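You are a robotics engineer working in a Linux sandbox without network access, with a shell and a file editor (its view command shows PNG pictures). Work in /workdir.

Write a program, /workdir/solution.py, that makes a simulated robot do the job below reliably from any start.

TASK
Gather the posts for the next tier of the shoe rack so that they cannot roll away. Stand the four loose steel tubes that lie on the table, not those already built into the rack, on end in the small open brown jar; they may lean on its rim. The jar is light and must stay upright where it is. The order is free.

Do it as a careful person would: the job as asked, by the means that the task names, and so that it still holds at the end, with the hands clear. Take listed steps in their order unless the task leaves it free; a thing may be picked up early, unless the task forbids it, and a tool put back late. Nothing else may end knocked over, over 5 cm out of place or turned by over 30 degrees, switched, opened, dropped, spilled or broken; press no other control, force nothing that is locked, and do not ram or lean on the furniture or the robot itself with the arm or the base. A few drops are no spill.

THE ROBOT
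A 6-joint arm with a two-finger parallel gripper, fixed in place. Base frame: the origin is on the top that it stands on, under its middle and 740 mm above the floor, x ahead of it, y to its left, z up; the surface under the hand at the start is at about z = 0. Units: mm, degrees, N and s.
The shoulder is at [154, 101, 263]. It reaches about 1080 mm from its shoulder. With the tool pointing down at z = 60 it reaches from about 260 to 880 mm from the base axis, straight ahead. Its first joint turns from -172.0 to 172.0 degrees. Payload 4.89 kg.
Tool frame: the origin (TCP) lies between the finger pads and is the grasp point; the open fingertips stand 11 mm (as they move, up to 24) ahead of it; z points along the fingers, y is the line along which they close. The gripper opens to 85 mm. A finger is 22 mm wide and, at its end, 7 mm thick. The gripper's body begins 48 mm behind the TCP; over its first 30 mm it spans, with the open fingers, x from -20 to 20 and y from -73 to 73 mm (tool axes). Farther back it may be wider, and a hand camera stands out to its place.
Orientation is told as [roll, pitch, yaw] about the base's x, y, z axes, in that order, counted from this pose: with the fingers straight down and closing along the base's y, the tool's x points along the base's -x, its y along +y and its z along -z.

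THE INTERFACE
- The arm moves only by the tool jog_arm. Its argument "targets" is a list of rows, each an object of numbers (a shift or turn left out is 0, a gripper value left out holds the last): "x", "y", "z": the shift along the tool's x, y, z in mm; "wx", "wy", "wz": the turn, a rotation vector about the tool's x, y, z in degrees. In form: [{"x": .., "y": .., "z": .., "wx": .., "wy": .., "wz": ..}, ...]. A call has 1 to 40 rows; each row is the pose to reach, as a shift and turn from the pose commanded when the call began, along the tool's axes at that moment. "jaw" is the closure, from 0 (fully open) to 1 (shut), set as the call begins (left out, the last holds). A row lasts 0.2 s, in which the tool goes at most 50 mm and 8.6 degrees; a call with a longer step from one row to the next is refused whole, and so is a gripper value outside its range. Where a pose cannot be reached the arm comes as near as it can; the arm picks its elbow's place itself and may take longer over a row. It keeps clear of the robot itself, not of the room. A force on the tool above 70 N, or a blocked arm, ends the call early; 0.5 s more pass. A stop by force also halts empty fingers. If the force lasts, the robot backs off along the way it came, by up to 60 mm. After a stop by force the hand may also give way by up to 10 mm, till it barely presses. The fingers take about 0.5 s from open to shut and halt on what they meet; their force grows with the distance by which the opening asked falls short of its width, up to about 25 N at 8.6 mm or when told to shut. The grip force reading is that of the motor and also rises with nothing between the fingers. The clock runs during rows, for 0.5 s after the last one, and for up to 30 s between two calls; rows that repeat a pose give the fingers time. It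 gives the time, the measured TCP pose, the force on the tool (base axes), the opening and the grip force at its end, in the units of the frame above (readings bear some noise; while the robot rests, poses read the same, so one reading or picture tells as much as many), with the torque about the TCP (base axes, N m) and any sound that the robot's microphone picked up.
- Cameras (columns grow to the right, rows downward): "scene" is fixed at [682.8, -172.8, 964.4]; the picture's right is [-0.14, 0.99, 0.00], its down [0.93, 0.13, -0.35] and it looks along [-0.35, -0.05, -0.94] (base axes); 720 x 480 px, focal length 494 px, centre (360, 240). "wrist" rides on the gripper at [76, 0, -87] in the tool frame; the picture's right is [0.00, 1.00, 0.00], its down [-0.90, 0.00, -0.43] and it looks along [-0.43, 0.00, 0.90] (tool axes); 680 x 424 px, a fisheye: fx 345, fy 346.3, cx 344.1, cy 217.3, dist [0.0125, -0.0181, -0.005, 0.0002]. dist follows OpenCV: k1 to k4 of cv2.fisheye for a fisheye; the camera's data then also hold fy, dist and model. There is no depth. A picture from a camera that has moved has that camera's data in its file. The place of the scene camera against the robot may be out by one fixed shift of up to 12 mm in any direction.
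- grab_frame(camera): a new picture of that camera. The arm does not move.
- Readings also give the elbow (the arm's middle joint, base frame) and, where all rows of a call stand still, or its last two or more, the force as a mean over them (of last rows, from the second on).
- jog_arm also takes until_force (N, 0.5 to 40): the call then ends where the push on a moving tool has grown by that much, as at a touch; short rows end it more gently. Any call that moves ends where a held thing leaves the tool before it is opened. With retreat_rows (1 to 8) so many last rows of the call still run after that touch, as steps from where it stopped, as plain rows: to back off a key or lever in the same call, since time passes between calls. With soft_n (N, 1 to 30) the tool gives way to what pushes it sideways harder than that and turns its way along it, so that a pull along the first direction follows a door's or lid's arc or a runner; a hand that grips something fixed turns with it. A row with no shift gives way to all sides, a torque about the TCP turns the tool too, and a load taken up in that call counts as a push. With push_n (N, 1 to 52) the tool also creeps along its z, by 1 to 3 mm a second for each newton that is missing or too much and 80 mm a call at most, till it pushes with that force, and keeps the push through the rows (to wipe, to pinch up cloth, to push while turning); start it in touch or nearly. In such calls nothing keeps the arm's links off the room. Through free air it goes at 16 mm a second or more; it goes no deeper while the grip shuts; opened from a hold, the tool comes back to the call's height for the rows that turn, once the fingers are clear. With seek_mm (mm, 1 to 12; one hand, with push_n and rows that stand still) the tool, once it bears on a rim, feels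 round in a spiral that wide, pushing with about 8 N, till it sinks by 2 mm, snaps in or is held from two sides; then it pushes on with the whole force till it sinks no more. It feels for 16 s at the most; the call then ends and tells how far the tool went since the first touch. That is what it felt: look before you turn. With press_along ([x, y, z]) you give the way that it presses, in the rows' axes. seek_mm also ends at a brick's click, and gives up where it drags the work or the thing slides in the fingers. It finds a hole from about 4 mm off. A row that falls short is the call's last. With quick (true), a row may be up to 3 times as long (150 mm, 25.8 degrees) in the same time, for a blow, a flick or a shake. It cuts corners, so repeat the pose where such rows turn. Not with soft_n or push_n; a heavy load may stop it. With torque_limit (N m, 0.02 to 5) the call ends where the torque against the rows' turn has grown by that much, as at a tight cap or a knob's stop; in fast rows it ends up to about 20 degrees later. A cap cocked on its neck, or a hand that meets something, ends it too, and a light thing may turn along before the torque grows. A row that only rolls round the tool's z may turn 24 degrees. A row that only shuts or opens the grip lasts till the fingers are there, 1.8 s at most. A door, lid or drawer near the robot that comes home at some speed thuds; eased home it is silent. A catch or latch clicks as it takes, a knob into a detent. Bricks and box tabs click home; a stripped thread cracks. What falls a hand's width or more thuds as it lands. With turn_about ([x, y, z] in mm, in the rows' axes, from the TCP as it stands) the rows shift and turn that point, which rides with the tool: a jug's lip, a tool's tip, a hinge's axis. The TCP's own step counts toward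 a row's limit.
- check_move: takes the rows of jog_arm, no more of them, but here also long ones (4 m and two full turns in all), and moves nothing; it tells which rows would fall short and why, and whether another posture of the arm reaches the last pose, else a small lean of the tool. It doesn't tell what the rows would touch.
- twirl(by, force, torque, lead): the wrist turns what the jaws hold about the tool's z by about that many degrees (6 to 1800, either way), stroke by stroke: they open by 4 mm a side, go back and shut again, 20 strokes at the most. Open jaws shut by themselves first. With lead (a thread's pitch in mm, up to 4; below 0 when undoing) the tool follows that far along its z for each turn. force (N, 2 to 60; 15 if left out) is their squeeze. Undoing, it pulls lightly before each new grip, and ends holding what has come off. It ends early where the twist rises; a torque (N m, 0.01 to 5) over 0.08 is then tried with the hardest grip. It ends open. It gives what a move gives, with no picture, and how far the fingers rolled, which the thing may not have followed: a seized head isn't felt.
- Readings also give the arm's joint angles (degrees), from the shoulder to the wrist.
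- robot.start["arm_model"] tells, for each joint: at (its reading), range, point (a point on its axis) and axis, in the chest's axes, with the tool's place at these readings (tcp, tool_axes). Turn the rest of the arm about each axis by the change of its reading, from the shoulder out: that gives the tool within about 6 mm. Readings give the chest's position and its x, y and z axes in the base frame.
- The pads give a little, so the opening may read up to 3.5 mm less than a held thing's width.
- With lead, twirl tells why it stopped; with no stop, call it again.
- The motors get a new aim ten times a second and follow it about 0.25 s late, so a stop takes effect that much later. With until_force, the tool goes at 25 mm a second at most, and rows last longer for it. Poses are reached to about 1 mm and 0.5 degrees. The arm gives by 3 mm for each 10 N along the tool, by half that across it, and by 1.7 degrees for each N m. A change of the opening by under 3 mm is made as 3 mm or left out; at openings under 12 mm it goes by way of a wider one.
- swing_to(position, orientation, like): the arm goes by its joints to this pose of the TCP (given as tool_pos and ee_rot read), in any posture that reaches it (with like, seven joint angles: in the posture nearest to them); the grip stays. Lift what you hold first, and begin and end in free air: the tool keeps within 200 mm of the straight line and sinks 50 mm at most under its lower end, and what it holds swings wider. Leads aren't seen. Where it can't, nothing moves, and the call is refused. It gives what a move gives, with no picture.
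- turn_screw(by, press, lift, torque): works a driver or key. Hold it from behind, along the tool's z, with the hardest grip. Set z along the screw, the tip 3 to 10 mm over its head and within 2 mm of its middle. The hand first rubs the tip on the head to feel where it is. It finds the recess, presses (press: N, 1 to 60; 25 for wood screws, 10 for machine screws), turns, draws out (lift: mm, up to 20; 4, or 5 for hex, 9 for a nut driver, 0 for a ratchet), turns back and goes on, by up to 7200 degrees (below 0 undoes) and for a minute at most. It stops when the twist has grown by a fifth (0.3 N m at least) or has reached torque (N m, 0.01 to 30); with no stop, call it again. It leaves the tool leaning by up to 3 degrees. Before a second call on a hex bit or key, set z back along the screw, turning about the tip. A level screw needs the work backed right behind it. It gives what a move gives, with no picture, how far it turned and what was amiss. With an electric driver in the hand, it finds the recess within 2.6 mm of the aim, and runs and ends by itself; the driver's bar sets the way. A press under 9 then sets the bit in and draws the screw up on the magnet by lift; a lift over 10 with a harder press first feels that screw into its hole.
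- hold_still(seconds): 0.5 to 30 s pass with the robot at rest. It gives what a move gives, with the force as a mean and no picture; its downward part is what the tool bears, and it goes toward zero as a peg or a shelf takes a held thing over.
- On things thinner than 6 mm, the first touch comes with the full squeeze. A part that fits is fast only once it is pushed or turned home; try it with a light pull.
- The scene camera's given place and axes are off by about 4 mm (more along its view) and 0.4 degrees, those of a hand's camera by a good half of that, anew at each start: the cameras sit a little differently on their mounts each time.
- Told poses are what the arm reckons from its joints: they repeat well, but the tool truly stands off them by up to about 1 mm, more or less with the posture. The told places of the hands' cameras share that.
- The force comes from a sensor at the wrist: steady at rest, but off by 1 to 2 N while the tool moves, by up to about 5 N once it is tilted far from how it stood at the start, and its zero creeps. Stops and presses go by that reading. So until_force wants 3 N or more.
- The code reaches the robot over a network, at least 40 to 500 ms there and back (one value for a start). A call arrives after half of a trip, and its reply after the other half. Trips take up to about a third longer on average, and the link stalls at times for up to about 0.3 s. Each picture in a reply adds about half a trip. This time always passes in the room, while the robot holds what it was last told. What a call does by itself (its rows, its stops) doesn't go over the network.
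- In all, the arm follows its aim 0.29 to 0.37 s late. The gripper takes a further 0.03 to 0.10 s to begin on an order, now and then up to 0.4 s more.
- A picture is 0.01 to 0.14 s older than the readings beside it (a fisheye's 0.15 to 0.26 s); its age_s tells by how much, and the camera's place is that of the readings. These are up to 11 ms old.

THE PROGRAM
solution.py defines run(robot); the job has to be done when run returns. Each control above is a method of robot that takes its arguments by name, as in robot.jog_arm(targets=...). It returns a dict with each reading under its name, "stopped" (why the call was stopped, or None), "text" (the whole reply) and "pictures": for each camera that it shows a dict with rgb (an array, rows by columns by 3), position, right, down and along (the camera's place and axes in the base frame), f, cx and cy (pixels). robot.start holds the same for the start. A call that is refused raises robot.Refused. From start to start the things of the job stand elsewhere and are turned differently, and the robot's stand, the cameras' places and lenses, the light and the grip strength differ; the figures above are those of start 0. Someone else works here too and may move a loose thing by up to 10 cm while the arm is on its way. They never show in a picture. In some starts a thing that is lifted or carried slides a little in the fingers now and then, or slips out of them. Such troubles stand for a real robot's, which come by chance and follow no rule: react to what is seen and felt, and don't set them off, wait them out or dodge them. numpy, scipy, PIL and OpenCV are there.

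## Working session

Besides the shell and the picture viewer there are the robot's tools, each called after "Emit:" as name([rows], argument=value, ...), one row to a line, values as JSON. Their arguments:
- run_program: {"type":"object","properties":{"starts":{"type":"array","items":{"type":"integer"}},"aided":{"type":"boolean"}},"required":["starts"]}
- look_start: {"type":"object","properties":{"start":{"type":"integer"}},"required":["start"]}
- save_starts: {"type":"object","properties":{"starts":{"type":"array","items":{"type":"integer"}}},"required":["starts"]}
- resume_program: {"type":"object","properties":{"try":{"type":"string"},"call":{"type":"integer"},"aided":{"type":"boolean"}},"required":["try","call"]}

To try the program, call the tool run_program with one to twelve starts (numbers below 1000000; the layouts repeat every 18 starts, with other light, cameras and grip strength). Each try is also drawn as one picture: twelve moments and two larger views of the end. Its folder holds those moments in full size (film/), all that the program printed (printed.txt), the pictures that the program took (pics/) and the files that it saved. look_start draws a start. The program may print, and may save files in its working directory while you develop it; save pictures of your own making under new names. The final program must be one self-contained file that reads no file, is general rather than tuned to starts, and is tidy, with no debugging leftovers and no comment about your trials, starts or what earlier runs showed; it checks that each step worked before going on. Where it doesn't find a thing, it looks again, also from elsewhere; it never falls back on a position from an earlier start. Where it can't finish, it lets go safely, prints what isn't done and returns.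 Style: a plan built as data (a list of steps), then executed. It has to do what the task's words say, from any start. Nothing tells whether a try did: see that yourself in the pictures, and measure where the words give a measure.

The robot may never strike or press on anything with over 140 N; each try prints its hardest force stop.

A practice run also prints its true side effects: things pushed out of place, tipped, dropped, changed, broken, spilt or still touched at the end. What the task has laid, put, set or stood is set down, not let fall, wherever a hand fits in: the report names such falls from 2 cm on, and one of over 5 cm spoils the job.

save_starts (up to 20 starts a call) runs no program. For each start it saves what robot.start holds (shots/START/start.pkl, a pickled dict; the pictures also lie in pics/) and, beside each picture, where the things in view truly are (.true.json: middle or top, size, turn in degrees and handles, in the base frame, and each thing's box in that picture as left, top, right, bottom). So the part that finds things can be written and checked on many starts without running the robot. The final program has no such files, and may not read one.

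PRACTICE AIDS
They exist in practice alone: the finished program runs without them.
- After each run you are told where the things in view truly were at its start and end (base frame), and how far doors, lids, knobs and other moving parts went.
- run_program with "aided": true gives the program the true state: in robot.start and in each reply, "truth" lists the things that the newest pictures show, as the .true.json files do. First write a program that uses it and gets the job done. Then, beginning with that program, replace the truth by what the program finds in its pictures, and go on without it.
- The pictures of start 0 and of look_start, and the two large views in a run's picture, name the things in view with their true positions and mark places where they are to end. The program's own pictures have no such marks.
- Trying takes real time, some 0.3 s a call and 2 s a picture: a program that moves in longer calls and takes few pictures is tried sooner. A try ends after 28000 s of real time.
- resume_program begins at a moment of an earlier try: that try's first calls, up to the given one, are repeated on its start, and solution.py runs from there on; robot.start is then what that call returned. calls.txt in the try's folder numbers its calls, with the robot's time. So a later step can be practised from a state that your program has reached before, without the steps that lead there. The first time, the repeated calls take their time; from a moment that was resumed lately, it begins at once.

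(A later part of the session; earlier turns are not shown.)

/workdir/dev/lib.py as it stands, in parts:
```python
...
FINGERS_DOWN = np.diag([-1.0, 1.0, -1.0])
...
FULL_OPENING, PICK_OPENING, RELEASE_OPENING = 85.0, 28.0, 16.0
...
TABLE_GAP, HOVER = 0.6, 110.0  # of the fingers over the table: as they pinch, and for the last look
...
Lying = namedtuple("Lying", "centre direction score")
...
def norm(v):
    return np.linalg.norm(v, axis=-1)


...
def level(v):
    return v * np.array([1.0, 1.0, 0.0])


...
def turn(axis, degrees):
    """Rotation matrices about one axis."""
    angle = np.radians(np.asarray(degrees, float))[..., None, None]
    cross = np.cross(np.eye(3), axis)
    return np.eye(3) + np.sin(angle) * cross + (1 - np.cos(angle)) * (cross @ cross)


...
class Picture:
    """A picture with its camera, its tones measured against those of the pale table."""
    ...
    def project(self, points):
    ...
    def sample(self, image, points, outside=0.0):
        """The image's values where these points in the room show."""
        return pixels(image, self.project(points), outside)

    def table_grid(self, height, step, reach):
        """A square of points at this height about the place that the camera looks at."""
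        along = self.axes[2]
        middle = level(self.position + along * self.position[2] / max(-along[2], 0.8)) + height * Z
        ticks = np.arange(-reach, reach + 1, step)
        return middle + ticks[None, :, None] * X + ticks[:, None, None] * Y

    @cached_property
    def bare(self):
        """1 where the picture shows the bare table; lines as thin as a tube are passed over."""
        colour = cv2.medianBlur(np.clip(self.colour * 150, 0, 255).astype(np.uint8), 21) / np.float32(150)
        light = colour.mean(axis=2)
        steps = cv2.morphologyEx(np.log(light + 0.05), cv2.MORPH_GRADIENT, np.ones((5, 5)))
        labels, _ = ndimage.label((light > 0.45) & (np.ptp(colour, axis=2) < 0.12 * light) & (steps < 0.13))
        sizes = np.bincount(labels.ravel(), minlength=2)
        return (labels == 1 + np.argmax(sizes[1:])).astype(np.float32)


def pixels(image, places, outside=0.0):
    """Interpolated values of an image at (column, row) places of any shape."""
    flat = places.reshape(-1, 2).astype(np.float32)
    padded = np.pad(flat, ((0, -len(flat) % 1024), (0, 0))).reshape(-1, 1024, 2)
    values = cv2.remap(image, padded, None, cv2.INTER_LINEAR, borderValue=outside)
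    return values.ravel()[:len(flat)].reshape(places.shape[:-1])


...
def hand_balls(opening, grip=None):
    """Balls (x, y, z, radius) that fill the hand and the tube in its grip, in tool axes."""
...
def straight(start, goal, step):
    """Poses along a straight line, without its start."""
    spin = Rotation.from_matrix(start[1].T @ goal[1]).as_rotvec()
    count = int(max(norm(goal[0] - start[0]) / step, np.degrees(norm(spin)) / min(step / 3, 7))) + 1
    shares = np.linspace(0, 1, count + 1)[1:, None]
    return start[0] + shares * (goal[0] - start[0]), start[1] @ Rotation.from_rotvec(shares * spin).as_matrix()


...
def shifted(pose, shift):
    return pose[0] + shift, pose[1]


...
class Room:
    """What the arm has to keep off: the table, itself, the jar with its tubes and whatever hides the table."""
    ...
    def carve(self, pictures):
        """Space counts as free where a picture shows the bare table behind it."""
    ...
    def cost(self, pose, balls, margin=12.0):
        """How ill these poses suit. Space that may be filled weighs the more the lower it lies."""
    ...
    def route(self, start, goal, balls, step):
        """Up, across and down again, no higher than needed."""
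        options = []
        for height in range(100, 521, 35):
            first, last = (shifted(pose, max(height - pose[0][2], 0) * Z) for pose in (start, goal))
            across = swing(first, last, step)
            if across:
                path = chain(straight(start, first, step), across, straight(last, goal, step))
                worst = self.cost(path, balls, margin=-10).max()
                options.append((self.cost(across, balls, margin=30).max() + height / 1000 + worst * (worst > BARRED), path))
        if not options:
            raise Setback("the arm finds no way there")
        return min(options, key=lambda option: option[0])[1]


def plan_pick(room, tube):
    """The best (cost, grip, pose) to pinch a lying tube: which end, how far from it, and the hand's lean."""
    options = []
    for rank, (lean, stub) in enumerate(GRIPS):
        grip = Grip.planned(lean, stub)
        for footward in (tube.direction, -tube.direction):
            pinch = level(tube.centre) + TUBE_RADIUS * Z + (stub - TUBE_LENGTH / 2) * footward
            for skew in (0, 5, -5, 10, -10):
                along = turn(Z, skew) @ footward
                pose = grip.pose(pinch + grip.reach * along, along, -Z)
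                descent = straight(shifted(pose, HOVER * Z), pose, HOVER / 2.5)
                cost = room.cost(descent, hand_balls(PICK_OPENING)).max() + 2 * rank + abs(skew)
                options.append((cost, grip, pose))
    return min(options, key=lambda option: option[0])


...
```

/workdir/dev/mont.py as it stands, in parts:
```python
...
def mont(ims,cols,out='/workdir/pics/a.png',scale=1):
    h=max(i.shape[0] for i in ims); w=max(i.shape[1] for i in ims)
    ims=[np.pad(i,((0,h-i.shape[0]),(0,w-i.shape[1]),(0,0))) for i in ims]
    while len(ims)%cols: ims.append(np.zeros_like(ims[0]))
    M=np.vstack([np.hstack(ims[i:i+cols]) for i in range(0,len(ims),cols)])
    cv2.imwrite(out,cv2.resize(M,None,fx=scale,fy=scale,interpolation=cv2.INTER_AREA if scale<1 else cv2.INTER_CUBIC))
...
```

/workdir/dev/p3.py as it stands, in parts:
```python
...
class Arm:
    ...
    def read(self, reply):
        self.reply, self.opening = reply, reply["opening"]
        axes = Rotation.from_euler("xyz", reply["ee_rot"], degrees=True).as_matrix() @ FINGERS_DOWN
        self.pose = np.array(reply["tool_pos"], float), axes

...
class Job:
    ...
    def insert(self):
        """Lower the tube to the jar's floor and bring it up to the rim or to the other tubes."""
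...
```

View /workdir/pics/a.png

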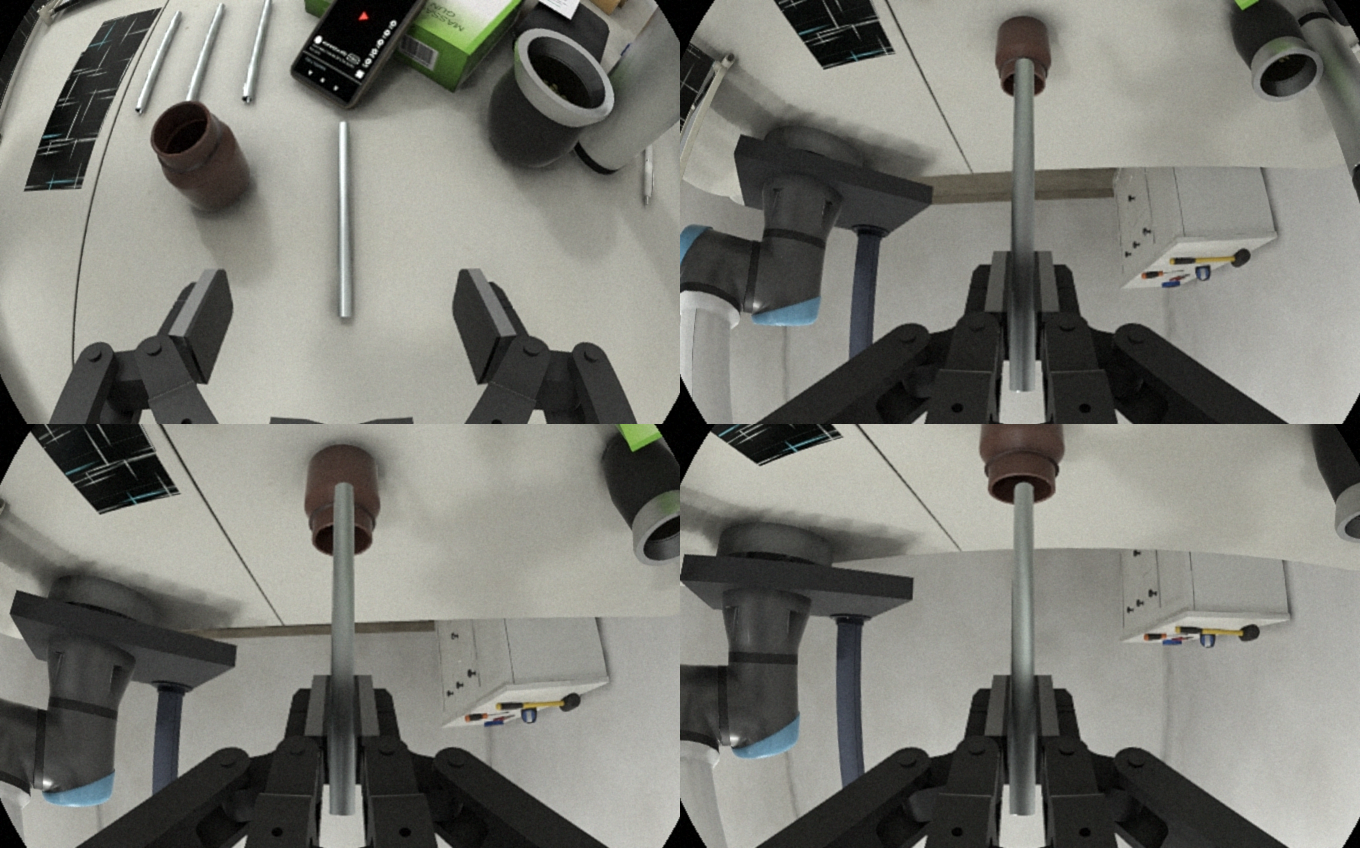

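Emit:
run_program(starts=[5,0,9], aided=true)

```text
start 5: the program ran to its end; ended at 151 s after 64 calls; force stops 0; side effects: carton lid is still touched; picture: runs/009_start5/film.png
truly, at the start (base frame, mm): loose steel tube middle [501.0, 21.0, 5.0], turned -45.0 degrees; brown jar middle [462.0, -165.0, 40.0], turned 7.0 degrees; loose steel tube middle [544.0, -22.0, 5.0], turned -45.0 degrees; loose steel tube middle [586.0, -64.0, 5.0], turned -45.0 degrees; loose steel tube middle [516.0, -262.0, 5.0], turned -45.0 degrees; phone middle [648.0, -157.0, 50.0], turned -84.0 degrees; flask cup middle [759.0, -394.0, 232.0], turned -25.0 degrees; carton lid middle [757.0, -145.0, 55.0], turned to -0.0 degrees (shut 0.0, open 170.0); mate cup middle [690.0, -324.0, 49.0], turned -45.0 degrees; green carton middle [757.0, -145.0, 27.0], turned -84.0 degrees; flat side panel middle [386.0, 60.0, 0.0], its own corners [[270.0, 25.0, 0.0], [348.0, -55.0, 0.0], [502.0, 94.0, 0.0], [424.0, 175.0, 0.0]], 100% lying open; vacuum flask middle [759.0, -394.0, 118.0], turned -25.0 degrees; flat side panel middle [435.0, 97.0, 1.0], its own corners [[317.0, 68.0, 1.0], [391.0, -16.0, 1.0], [552.0, 126.0, 0.0], [478.0, 210.0, 0.0]], 100% lying open
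truly, at the end (base frame, mm): loose steel tube middle [501.0, 21.0, 5.0], turned -45.0 degrees; brown jar middle [462.0, -165.0, 40.0], turned 7.0 degrees; loose steel tube middle [544.0, -22.0, 5.0], turned -45.0 degrees; loose steel tube middle [586.0, -64.0, 5.0], turned -45.0 degrees; loose steel tube middle [454.0, -176.0, 83.0], turned -52.0 degrees; phone middle [648.0, -157.0, 50.0], turned -84.0 degrees; green carton middle [757.0, -145.0, 27.0], turned -84.0 degrees; carton lid middle [757.0, -145.0, 55.0], turned to -0.0 degrees (shut 0.0, open 170.0); flat side panel middle [435.0, 97.0, 1.0], its own corners [[317.0, 68.0, 1.0], [391.0, -16.0, 1.0], [552.0, 126.0, 0.0], [478.0, 210.0, 0.0]], 100% lying open; flat side panel middle [386.0, 60.0, 0.0], its own corners [[270.0, 25.0, 0.0], [348.0, -55.0, 0.0], [502.0, 94.0, 0.0], [424.0, 175.0, 0.0]], 100% lying open; blue tub middle [887.0, 7.0, 37.0], turned -45.0 degrees; instruction leaflet middle [871.0, -169.0, 54.0], its own corners [[806.0, -55.0, 64.0], [829.0, -294.0, 66.0], [938.0, -282.0, 61.0], [913.0, -45.0, 39.0]], 100% lying open; mate cup middle [690.0, -324.0, 49.0], turned -45.0 degrees; clear plastic bag middle [936.0, -44.0, 73.0], its own corners [[806.0, 33.0, 64.0], [905.0, -216.0, 60.0], [1087.0, -160.0, 92.0], [968.0, 141.0, 60.0]], 90% lying open; rack shelf middle [612.0, 320.0, 23.0], turned -45.0 degrees; black case middle [856.0, -297.0, 28.0], turned -84.0 degrees
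truly, parts that move: carton lid turns from 0 (shut) to 170 (open) degrees: -0 at the start, -0 to -0 on the way, -0 at the end; drill chuck turns from 0 (shut) to 360 (open) degrees: -0 at the start, -0 to -0 on the way, -0 at the end
0: touch-0.8/-1N g45/118 o10 look[-1,-0,1] gauge[-0,0,0](45.8) above[-1,0,1] in[-0,0,0] floor[-1,-0,1] z4.2 jar[0. 0.]t0 (1,170)
1: SETBACK grasp the fingers met something over the table time: 151.3
tool_pos: [619.9, -30.1, 32.3]
ee_rot: [-0.2, 44.9, 45.1]
contact_force: [-0.1, 1.2, 2.0]
mean force: [-0.35, 1.69, 4.29]
wrist_torque: [0.07, -0.14, 0.08]
opening: 27.5
gripper_force: 0.0
joint angles: [-3.6, 48.8, 0.0, 87.8, 103.4, 122.2, -39.0]
elbow: [380.1, -13.0, 543.0]
joints allo

start 0: the program ran to its end; ended at 397 s after 184 calls; force stops 0; side effects: none; picture: runs/009_start0/film.png
truly, at the start (base frame, mm): loose steel tube middle [537.0, -15.0, 5.0], turned -45.0 degrees; brown jar middle [395.0, -442.0, 40.0], turned 168.0 degrees; loose steel tube middle [579.0, -57.0, 5.0], turned -45.0 degrees; loose steel tube middle [622.0, -99.0, 5.0], turned -45.0 degrees; loose steel tube middle [551.0, -297.0, 5.0], turned -45.0 degrees; phone middle [684.0, -193.0, 50.0], turned -84.0 degrees; flat side panel middle [421.0, 24.0, 0.0], its own corners [[305.0, -10.0, 0.0], [383.0, -91.0, 0.0], [538.0, 59.0, 0.0], [460.0, 139.0, 0.0]], 100% lying open; flask cup middle [794.0, -429.0, 232.0], turned -25.0 degrees; flat side panel middle [470.0, 62.0, 1.0], its own corners [[353.0, 32.0, 1.0], [427.0, -51.0, 1.0], [588.0, 91.0, 0.0], [514.0, 175.0, 0.0]], 100% lying open; mate cup middle [725.0, -360.0, 49.0], turned -45.0 degrees; carton lid middle [793.0, -180.0, 55.0], turned to -0.0 degrees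 (shut 0.0, open 170.0)
truly, at the end (base frame, mm): loose steel tube middle [393.0, -444.0, 82.0], turned -37.0 degrees; brown jar middle [396.0, -442.0, 40.0], turned 167.0 degrees; loose steel tube middle [397.0, -455.0, 79.0], turned -56.0 degrees; loose steel tube middle [381.0, -444.0, 82.0], turned -14.0 degrees; loose steel tube middle [386.0, -453.0, 82.0], turned 9.0 degrees; mate cup middle [725.0, -360.0, 49.0], turned -45.0 degrees; flask cup middle [794.0, -429.0, 232.0], turned -25.0 degrees; vacuum flask middle [794.0, -429.0, 118.0], turned -25.0 degrees; phone middle [684.0, -193.0, 50.0], turned -84.0 degrees
truly, parts that move: carton lid turns from 0 (shut) to 170 (open) degrees: -0 at the start, -0 to -0 on the way, -0 at the end; drill chuck turns from 0 (shut) to 360 (open) degrees: -0 at the start, -0 to -0 on the way, -0 at the end
0: touch-1.0/2N g35/116 o10 look[-1,0,1] gauge[-0,0,0](35.1) above[-0,1,0] in[-0,-0,0] floor[-1,0,-0] z4.3 jar[0. 0.]t0 (2,169)
1: touch-0.8/2N g45/118 o10 look[-1,0,0] gauge[-0,0,-0](45.0) above[-0,-0,-0] in[-1,0,-0] floor[-1,-0,-1] z4.3 jar[0. 0.]t0 (1,168) (3,169)
2: touch-0.6/2N g45/118 o10 look[-0,0,0] gauge[1,-1,0](45.3) above[-0,0,1] in[0,0,0] floor[-0,-0,0] z4.0 jar[0. 0.]t0 (2,168) (3,169) (5,157)
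3: touch-0.7/2N g45/118 o10 look[0,-1,-0] gauge[0,-1,0](44.5) above[-0,-0,-0] in[-0,0,0] floor[-0,0,-0] z4.4 jar[1. 0.]t0 (3,168) (4,169) (5,158) (8,167)

start 9: the program ran to its end; ended at 313 s after 136 calls; force stops 0; side effects: none; picture: runs/009_start9/film.png
truly, at the start (base frame, mm): loose steel tube middle [156.0, 678.0, 5.0], turned 45.0 degrees; brown jar middle [311.0, 317.0, 40.0], turned 142.0 degrees; loose steel tube middle [199.0, 720.0, 5.0], turned 45.0 degrees; loose steel tube middle [241.0, 763.0, 5.0], turned 45.0 degrees; loose steel tube middle [439.0, 692.0, 5.0], turned 45.0 degrees; flat side panel middle [118.0, 563.0, 0.0], its own corners [[152.0, 447.0, 0.0], [232.0, 524.0, 0.0], [83.0, 679.0, 0.0], [3.0, 601.0, 0.0]], 100% lying open; flat side panel middle [80.0, 612.0, 1.0], its own corners [[109.0, 494.0, 1.0], [193.0, 568.0, 1.0], [51.0, 729.0, 0.0], [-33.0, 655.0, 0.0]], 100% lying open; inner tier steel tube middle [-49.0, 329.0, 211.0], turned -29.0 degrees; panel sleeve middle [-51.0, 325.0, 211.0], turned -29.0 degrees; inner tier side panel middle [-51.0, 325.0, 110.0], its own corners [[-78.0, 276.0, 18.0], [-24.0, 374.0, 18.0], [-24.0, 374.0, 202.0], [-78.0, 276.0, 202.0]], 5% lying open; phone middle [334.0, 825.0, 50.0], turned 5.0 degrees; rack shelf middle [-185.0, 502.0, 110.0], turned -29.0 degrees
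truly, at the end (base frame, mm): loose steel tube middle [323.0, 307.0, 83.0], turned -163.0 degrees; brown jar middle [311.0, 317.0, 40.0], turned 142.0 degrees; loose steel tube middle [325.0, 317.0, 83.0], turned 9.0 degrees; loose steel tube middle [241.0, 763.0, 5.0], turned 45.0 degrees; loose steel tube middle [314.0, 303.0, 82.0], turned 56.0 degrees; inner tier steel tube middle [-49.0, 329.0, 211.0], turned -29.0 degrees; panel sleeve middle [-51.0, 325.0, 211.0], turned -29.0 degrees; flat side panel middle [118.0, 563.0, 0.0], its own corners [[152.0, 447.0, 0.0], [232.0, 524.0, 0.0], [83.0, 679.0, 0.0], [3.0, 601.0, 0.0]], 100% lying open; inner tier side panel middle [-51.0, 325.0, 110.0], its own corners [[-78.0, 276.0, 18.0], [-24.0, 374.0, 18.0], [-24.0, 374.0, 202.0], [-78.0, 276.0, 202.0]], 5% lying open
truly, parts that move: carton lid turns from 0 (shut) to 170 (open) degrees: -0 at the start, -0 to -0 on the way, -0 at the end
0: touch0.4/2N g45/118 o10 look[1,0,-2] gauge[1,-1,-2](44.1) above[1,-0,-1] in[1,-0,-2] floor[1,-1,-1] z4.5 jar[0. 0.]t0 (2,9)
1: touch-0.6/1N g35/116 o10 look[1,-0,-1] gauge[1,0,-1](34.6) above[1,-0,-0] in[0,0,-0] floor[1,-0,-0] z4.4 jar[0. 0.]t0 (4,167) (10,167)
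2: touch-0.5/1N g45/118 o10 look[2,-0,-1] gauge[1,-0,-1](44.3) above[2,-1,-1] in[2,0,-0] floor[2,0,0] z4.9 jar[0. 0.]t0 (5,10) (8,168) (2,172)
3: SETBACK approach the arm finds no way there time: 312.7
tool_pos: [342.2, 316.9, 229.5]
ee_rot: [-0.1, 25.3, 0.0]
contact_force: [0.8, 0.4, -0.5]
mean force: [0.65, 0.47, -0.33]
wrist_torque: [-0.06, 0.15, 0.01]
opening: 85.3
gripper_force: 0.0
joint angles: [23.9, 6.8, 0.0, 113.3, 96.7, 80.1, 21.8]
elbow: [103.0, 27.1, 684.9]
joints allow a
```

```bash
cd /workdir/dev; cat > off.py <<'EOF'
import sys,json,pickle,time,glob,os; sys.path.insert(0,'/workdir/dev'); from lib import *; from mont import mont
np.set_printoptions(precision=1,suppress=True,legacy='1.25')
def loadpic(f):
    c={k:(np.array(v) if isinstance(v,list) else v) for k,v in json.load(open(f[:-4]+'.json')).items()}; c['rgb']=cv2.imread(f)[:,:,::-1].copy(); return c
def load(run):
    d=f'/workdir/runs/{run}'; L=pickle.load(open(d+'/log.pkl','rb')); F=sorted(glob.glob(d+'/pics/*.png'),key=lambda f:int(os.path.basename(f).split('_')[0]))[2:]
    assert len(F)==len(L),(len(F),len(L))
    for e,f in zip(L,F): e['file']=f
    return L
def pic(e,shift=np.zeros(3)): return Picture(loadpic(e['file']),shift)
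def truejar(e):
    J=[t for t in e['truth'] if 'jar' in t['name']]; return level(np.array(J[0]['centre'])) if J else None
def bgr(p): return np.ascontiguousarray(p.data['rgb'][:,:,::-1])
def heightmap(room):
    h=(room.distance==0).sum(2)*20; im=cv2.applyColorMap((h/280*255).astype(np.uint8),cv2.COLORMAP_TURBO); im[h==0]=255; return im
EOF
cat > t4.py <<'EOF'
from off import *
L=load(sys.argv[1]); S=[e for e in L if e['step']=='survey']; P=[pic(e) for e in S]
room=Room(); room.jar=S[0]['jar']; room.carve(P)
ims=[]
for p in P[:8:2]:
    im=bgr(p); im[p.bare>0]=(im[p.bare>0]*[.6,1,.6]).astype(np.uint8); ims.append(im)
h=heightmap(room)[60:160,40:150]; h=cv2.resize(h,None,fx=4,fy=4,interpolation=cv2.INTER_NEAREST)
ims.append(h); ims.append(cv2.imread(sorted(glob.glob(f'/workdir/runs/{sys.argv[1]}/film/*'))[-1])[:424,:680])
mont(ims,2); print(len(P),[p.position for p in P])
EOF
python t4.py 009_start5; ls ../runs/009_start5/film ../runs/009_start5
```

```text
9 [array([ 463. , -165. ,  440.6]), array([501.9,  20.9, 440.4]), array([586.7, -63.9, 439.9]), array([ 517. , -261.8,  440.7]), array([ 754.3, -119.7,  440.3]), array([639.7,  78.8, 440.3]), array([ 294.9, -120.9,  439.1]), array([ 409.1, -320.3,  439.5]), array([ 639.7, -318.8,  440.2])]
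../runs/009_start5:
calls.txt
film
film.png
log.pkl
pics
printed.txt
solution.py

../runs/009_start5/film:
00_0s.png
01_13s.png
02_29s.png
03_46s.png
04_60s.png
05_75s.png
06_80s.png
07_95s.png
08_107s.png
09_122s.png
10_139s.png
11_151s.png
```

View /workdir/pics/a.png

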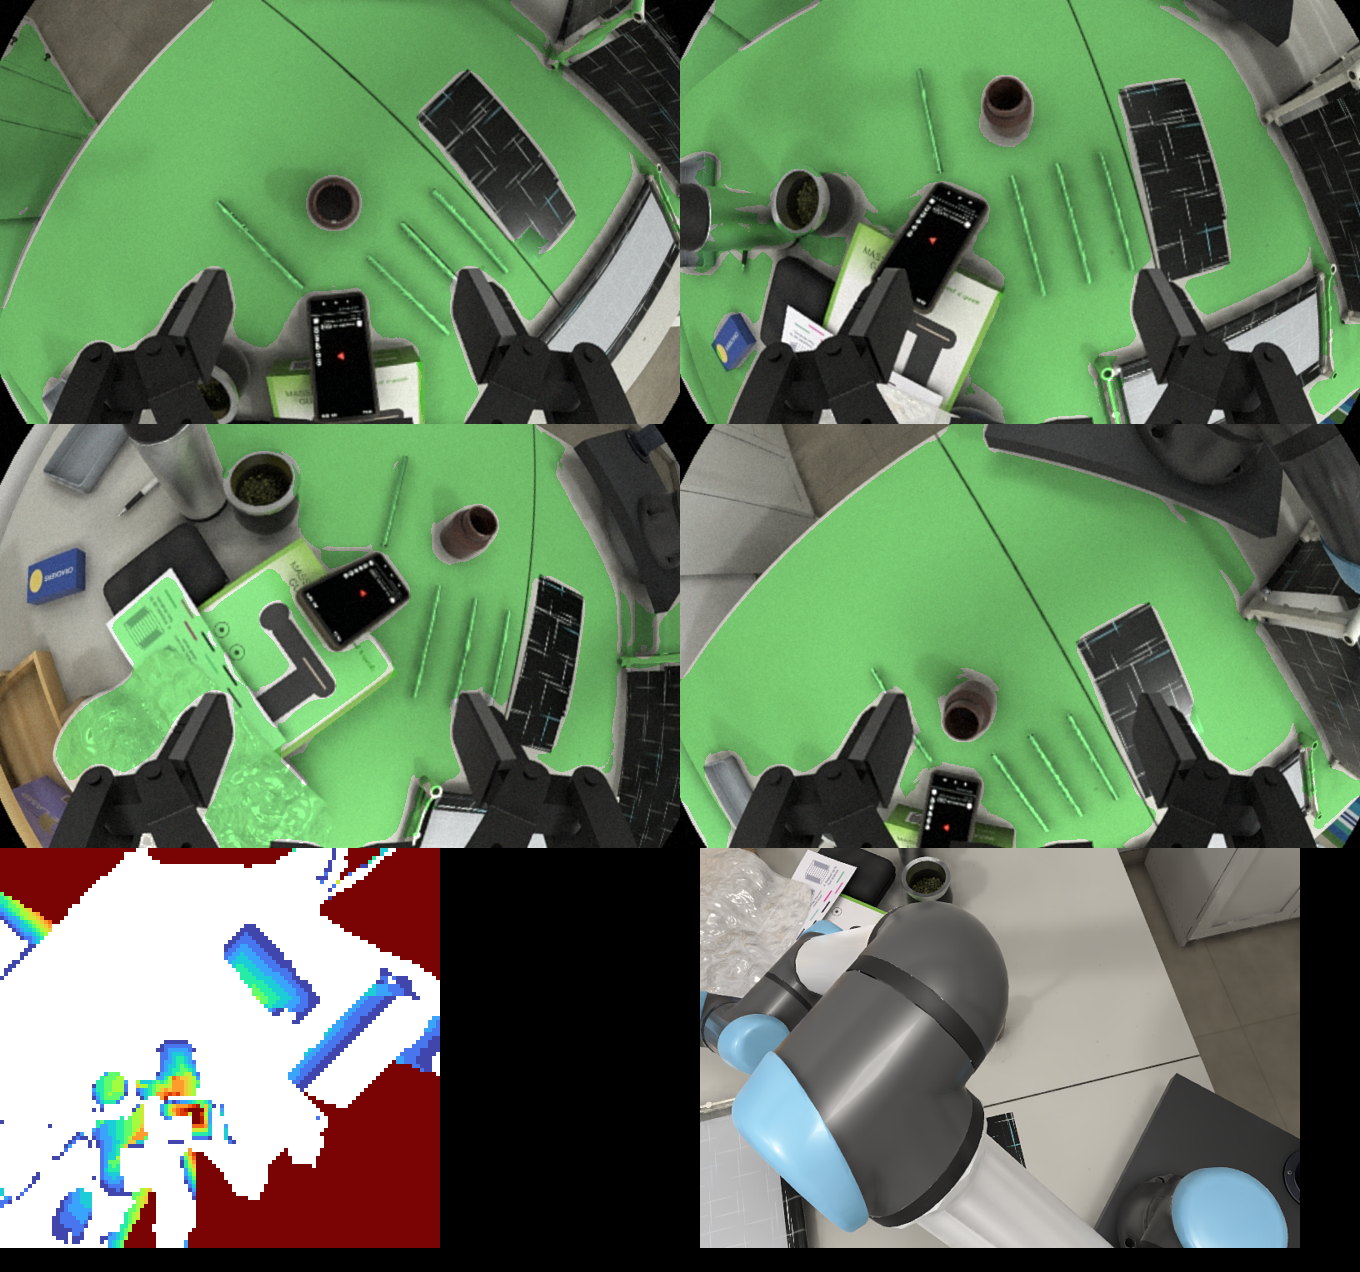

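```bash
cd /workdir/dev; python - <<'EOF'
s=open('p1.py').read()
a=s.index('    @cached_property\n    def bare'); b=s.index('def pixels')
s=s[:a]+'''    @cached_property
    def bare(self):
        """1 where the picture shows the bare table, as wide, even, grey areas; thin lines in them are passed over."""
        colour = cv2.GaussianBlur(self.colour, (0, 0), 2.0)
        light = colour.mean(axis=2)
        slope = ndimage.gaussian_gradient_magnitude(np.log(self.light + 0.05), 1.5)
        even = (light > 0.45) & (np.ptp(colour, axis=2) < 0.1 * light) & (slope < 0.006 + 2.5 * np.median(slope[light > 0.8]))
        labels, _ = ndimage.label(cv2.erode(even.astype(np.uint8), round_brush(7)))
        wide = np.bincount(labels.ravel()) > 0.06 * labels.size
        table = cv2.dilate((wide[labels] & (labels > 0)).astype(np.uint8), round_brush(41))
        return cv2.erode(table, round_brush(33)).astype(np.float32)


def round_brush(size):
    return cv2.getStructuringElement(cv2.MORPH_ELLIPSE, (size, size))


'''+s[b:]
open('p1.py','w').write(s)
EOF
cat p1.py p2.py p3.py > lib.py
cat > t4.py <<'EOF'
from off import *
ims=[]
for run in sys.argv[1:]:
    L=load(run); S=[e for e in L if e['step']=='survey']; P=[pic(e) for e in S]
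    room=Room(); room.jar=S[0]['jar']; room.carve(P)
    for p in (P[2],P[len(P)//2],P[-1]):
        im=bgr(p); im[p.bare>0]=(im[p.bare>0]*[.6,1,.6]).astype(np.uint8); ims.append(im)
    c=((np.mean([p.position for p in P],axis=0)-Room.CORNER)/10).astype(int)
    h=heightmap(room)[max(c[0]-53,0):c[0]+53,max(c[1]-70,0):c[1]+70]; ims.append(cv2.resize(h,None,fx=4,fy=4,interpolation=cv2.INTER_NEAREST))
mont(ims,4,scale=.6)
EOF
python t4.py 009_start5 009_start0 009_start9
```

```text
(no output)
```

View /workdir/pics/a.png

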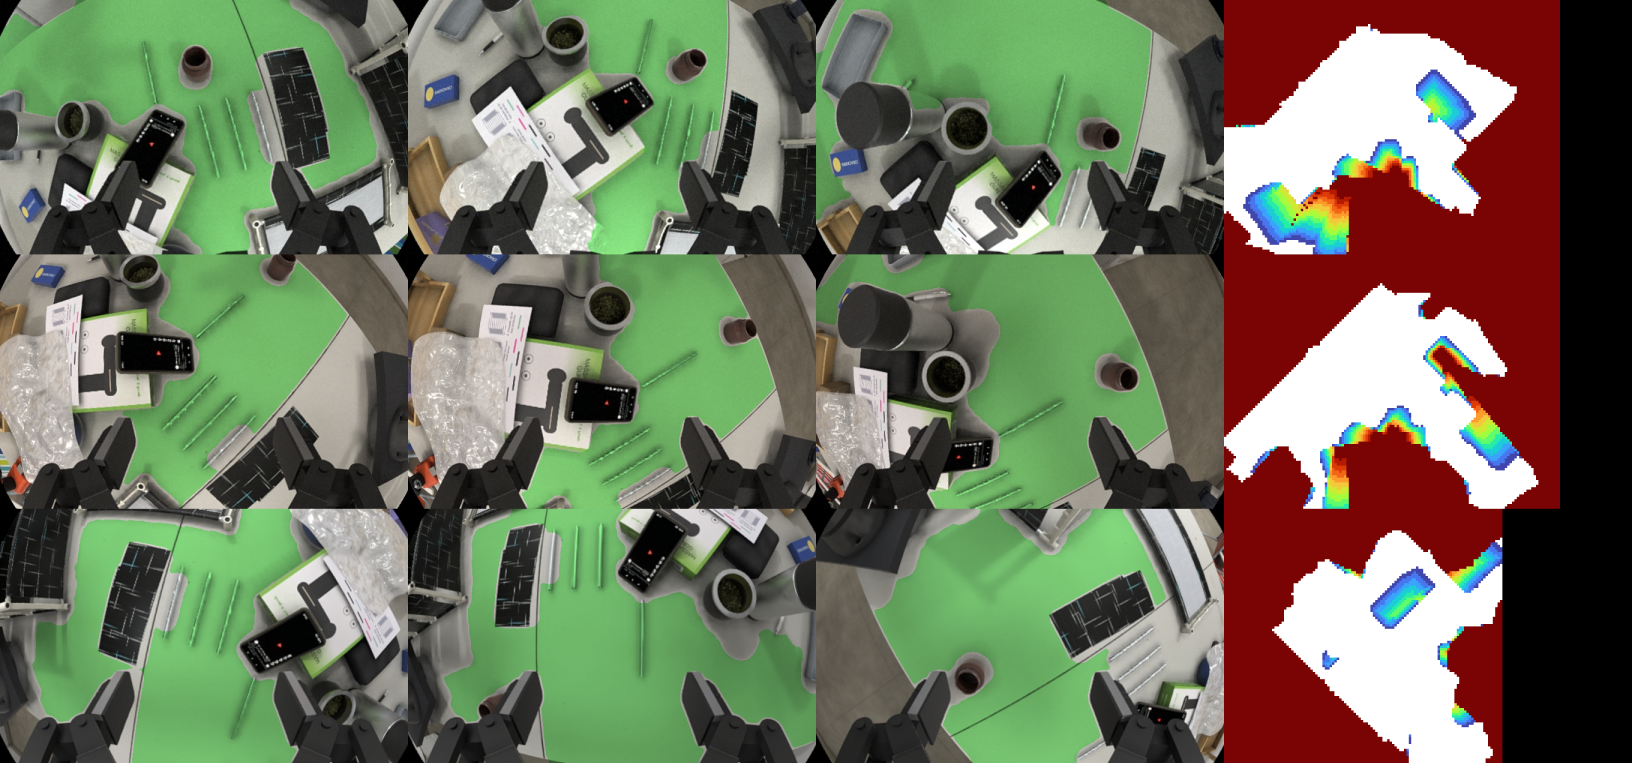

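```bash
cd /workdir/dev; cat > t5.py <<'EOF'
from off import *
import warnings; warnings.simplefilter('ignore')
ims=[]
for run in sys.argv[1:]:
    L=load(run); S=[e for e in L if e['step']=='survey']; P=[pic(e) for e in S]
    t0=time.time()
    c=level(np.mean([p.position for p in P],axis=0))
    cells=c+np.array([5,5,10.])*(np.moveaxis(np.indices((180,180,29)),0,-1)-[90,90,0])
    hull=np.ones(cells.shape[:-1],bool)
    for p in P: hull[hull]=p.sample(p.bare,cells[hull]+[0,0,5])<.9
    hull=np.logical_and.accumulate(hull,axis=2)
    hand=cv2.dilate((np.percentile([p.light for p in P],85,axis=0)<.45).astype(np.uint8),round_brush(9))>0
    T=np.array([p.sample(np.where(hand,np.nan,np.log(cv2.GaussianBlur(p.light,(0,0),1.2)+.15)).astype(np.float32),cells[hull],np.nan) for p in P])
    T=np.sort(T,axis=0); n=np.isfinite(T).sum(0); med=np.take_along_axis(T,np.maximum(n-1,0)[None]//2,0)
    dev=np.minimum(np.abs(T-med),.3); cost=np.full(hull.shape,.2,np.float32); cost[hull]=(np.nansum(dev,0)+.15*2)/(np.maximum(n-1,0)+2)
    w=ndimage.uniform_filter(hull.astype(np.float32),(7,7,1)); cost=ndimage.uniform_filter(cost*hull,(7,7,1))/np.maximum(w,1e-3); cost[~hull]=1
    best=cost.min(2,keepdims=True)
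    ok=(cost<best+.008)&hull; h=np.where(ok.any(2),(28-np.argmax(ok[...,::-1],2))*10,0); hh=hull.sum(2)*10
    print(time.time()-t0)
    for H in (hh,h):
        im=cv2.applyColorMap((H/290*255).astype(np.uint8),cv2.COLORMAP_TURBO); im[hh==0]=255; ims.append(cv2.resize(im,None,fx=2.4,fy=2.4,interpolation=cv2.INTER_NEAREST))
    ims.append(cv2.resize(np.clip(best[...,0]*1500,0,255).astype(np.uint8)[...,None].repeat(3,2),None,fx=2.4,fy=2.4))
mont(ims,3)
EOF
python t5.py 009_start5 009_start0 009_start9
```

```text
0.989814043045044
0.8274576663970947
0.7043004035949707
```

View /workdir/pics/a.png

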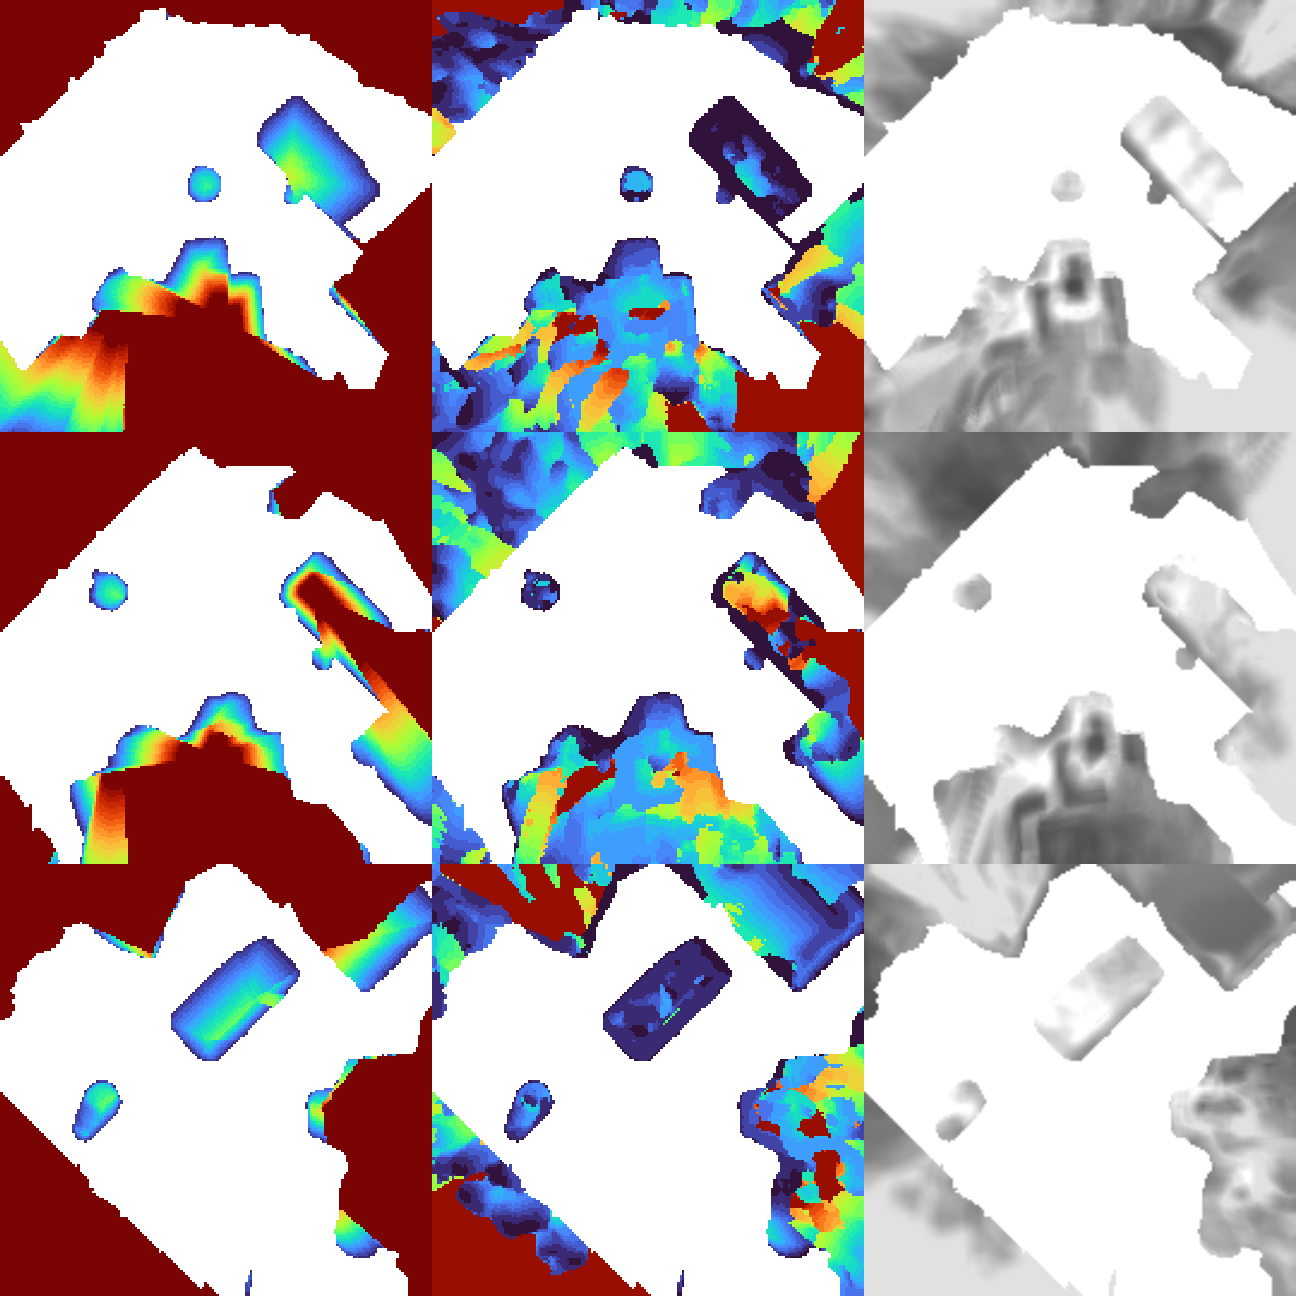

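```bash
cd /workdir/dev; python - <<'EOF'
s=open('p2.py').read()
s=s.replace('''                descent = straight(shifted(pose, HOVER * Z), pose, HOVER / 2.5)
                cost = room.cost(descent, hand_balls(PICK_OPENING)).max() + 2 * rank + abs(skew)
                options.append((cost, grip, pose))
''','''                hover = shifted(pose, HOVER * Z - 30 * along)
                descent = straight(shifted(pose, HOVER * Z), pose, HOVER / 2.5)
                cost = max(room.cost(descent, hand_balls(PICK_OPENING)).max(), room.cost(hover, hand_balls(FULL_OPENING)))
                options.append(Pick(cost + 2 * rank + abs(skew), grip, pose, hover))
''').replace('''    return min(options, key=lambda option: option[0])


class Line''','''    DBG[:]=options
    return min(options, key=lambda option: option.cost)
DBG=[]

class Line''').replace('''"""The best (cost, grip, pose) to pinch a lying tube''','''"""The best way to pinch a lying tube''').replace('''def plan_pick(''','''Pick = namedtuple("Pick", "cost grip pose hover")


def plan_pick(''')
open('p2.py','w').write(s)
EOF
cat p1.py p2.py p3.py > lib.py
cat > t6.py <<'EOF'
from off import *
for run in sys.argv[1:]:
    L=load(run); S=[e for e in L if e['step']=='survey']; P=[pic(e) for e in S]
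    room=Room(); room.jar=S[0]['jar']; room.carve(P); print(run)
    for t in {tuple(t['centre']):t for e in S for t in e['truth'] if 'loose' in t['name']}.values():
        y=np.radians(t['yaw']); plan_pick(room,Lying(np.array(t['centre']),np.array([-np.sin(y),np.cos(y),0]),1))
        print(t['centre'],np.array([o.cost for o in DBG]).reshape(-1,2,5).min(2).T.round().astype(int).tolist())
EOF
python t6.py 009_start5 009_start0 009_start9
```

```text
009_start5
[501.0, 21.0, 5.0] [[31, 33, 31, 40, 41], [35, 26, 45, 39, 24]]
[544.0, -22.0, 5.0] [[295, 103, 529, 141, 8], [20, 10, 35, 21, 9]]
[586.0, -64.0, 5.0] [[600, 495, 604, 606, 36], [6, 6, 10, 13, 11]]
[516.0, -262.0, 5.0] [[4, 4, 8, 9, 8], [48, 25, 60, 44, 10]]
009_start0
[537.0, -15.0, 5.0] [[20, 21, 25, 27, 28], [37, 31, 50, 42, 35]]
[579.0, -57.0, 5.0] [[0, 3, 4, 6, 10], [6, 4, 17, 10, 9]]
[622.0, -99.0, 5.0] [[0, 3, 4, 8, 9], [4, 6, 4, 11, 10]]
[551.0, -297.0, 5.0] [[31, 4, 283, 10, 8], [52, 31, 65, 50, 16]]
009_start9
[156.0, 678.0, 5.0] [[13, 13, 17, 20, 17], [29, 17, 45, 31, 21]]
[199.0, 720.0, 5.0] [[0, 2, 4, 6, 8], [5, 3, 31, 8, 8]]
[241.0, 763.0, 5.0] [[8, 16, 8, 20, 24], [1005, 16, 1005, 22, 21]]
[439.0, 692.0, 5.0] [[7, 5, 10, 13, 9], [73, 57, 83, 73, 38]]
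```

```bash
cd /workdir/dev; cat > t7.py <<'EOF'
from off import *
seen={}
for s in range(38):
  for c in ('scene','wrist'):
    for t in json.load(open(f'/workdir/shots/{s}/pics/000_{c}.true.json'))['things']:
        if s in (5,23) or t['name'] not in seen: seen[t['name']]=(s,t)
for n,(s,t) in seen.items(): print(s,n,t.get('centre'),t.get('size'),t.get('yaw'),t.get('foot_top_z'))
t=seen['green carton'][1]
p=np.array([619.9,-30.1,32.3]); R=Rotation.from_euler('xyz',[-.2,44.9,45.1],degrees=True).as_matrix()@FINGERS_DOWN
B=hand_balls(28); C=(p+B[:,:3]@R.T-t['centre'])@turn(Z,t['yaw']); d=norm(np.maximum(np.abs(C)-np.array(t['size'])/2,0))-B[:,3]
for k in np.argsort(d)[:4]: print(B[k],d[k].round(1),C[k])
EOF
python t7.py
```

```text
23 loose steel tube [516.0, -262.0, 5.0] [10.0, 10.0, 158.0] -45.0 [0.0, 10.0]
23 brown jar [462.0, -165.0, 40.0] [60.0, 60.0, 80.0] 7.0 [0.0, 80.0]
23 phone [648.0, -157.0, 50.0] [78.0, 165.0, 10.0] -84.0 [0.0, 100.0]
5 flat side panel [435.0, 97.0, 1.0] None None None
23 flask cup [759.0, -394.0, 232.0] [73.0, 71.0, 66.0] -25.0 [199.0, 265.0]
23 mate cup [690.0, -324.0, 49.0] [88.0, 88.0, 97.0] -45.0 [0.0, 97.0]
5 carton lid [757.0, -145.0, 55.0] None None None
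5 green carton [757.0, -145.0, 27.0] [195.0, 181.0, 54.0] -84.0 [0.0, 54.0]
4 inner tier steel tube [187.0, 190.0, 211.0] [10.0, 10.0, 158.0] -119.0 [206.0, 216.0]
4 panel sleeve [184.0, 192.0, 211.0] [16.0, 14.0, 112.0] -119.0 [204.0, 218.0]
23 vacuum flask [759.0, -394.0, 118.0] [76.0, 76.0, 235.0] -25.0 [0.0, 235.0]
7 rack shelf [360.0, 326.0, 110.0] [423.0, 219.0, 46.0] -119.0 [0.0, 219.0]
7 inner tier side panel [184.0, 192.0, 110.0] None None None
13 instruction leaflet [906.0, -205.0, 54.0] None None None
13 black case [892.0, -333.0, 28.0] [100.0, 150.0, 55.0] -84.0 [0.0, 55.0]
14 middle tier steel tube [-132.0, 178.0, 211.0] [10.0, 10.0, 158.0] -29.0 [206.0, 216.0]
14 middle tier side panel [-134.0, 175.0, 110.0] None None None
[  0.  -27.  -28.6  17. ] 6.0 [-120.5  -91.6   25.6]
[  0. -44. -58.  22.] 8.1 [-120.5  -64.9   46.5]
[  0.  -19.  -12.6  12. ] 14.6 [-119.5 -105.4   14.3]
[ -7.5 -17.7  -0.6   3.7] 24.1 [-118.5 -108.7    0.5]
```

```bash
cd /workdir/dev; cat > t8.py <<'EOF'
from off import *
ims=[]
for run,n in [a.split(':') for a in sys.argv[1:]]:
    L=load(run); S=[e for e in L if e['step']=='inspect' and e['n']==int(n)]
    for e in S:
        p=pic(e); c=p.project(truejar(e)+110*Z); im=cv2.getRectSubPix(bgr(p),(130,130),tuple(map(float,c)))
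        ims.append(cv2.resize(im,None,fx=2,fy=2,interpolation=cv2.INTER_CUBIC))
mont(ims,6)
EOF
python t8.py 009_start0:1 009_start0:2 009_start0:3 009_start9:1 009_start9:2
```

```text
(no output)
```

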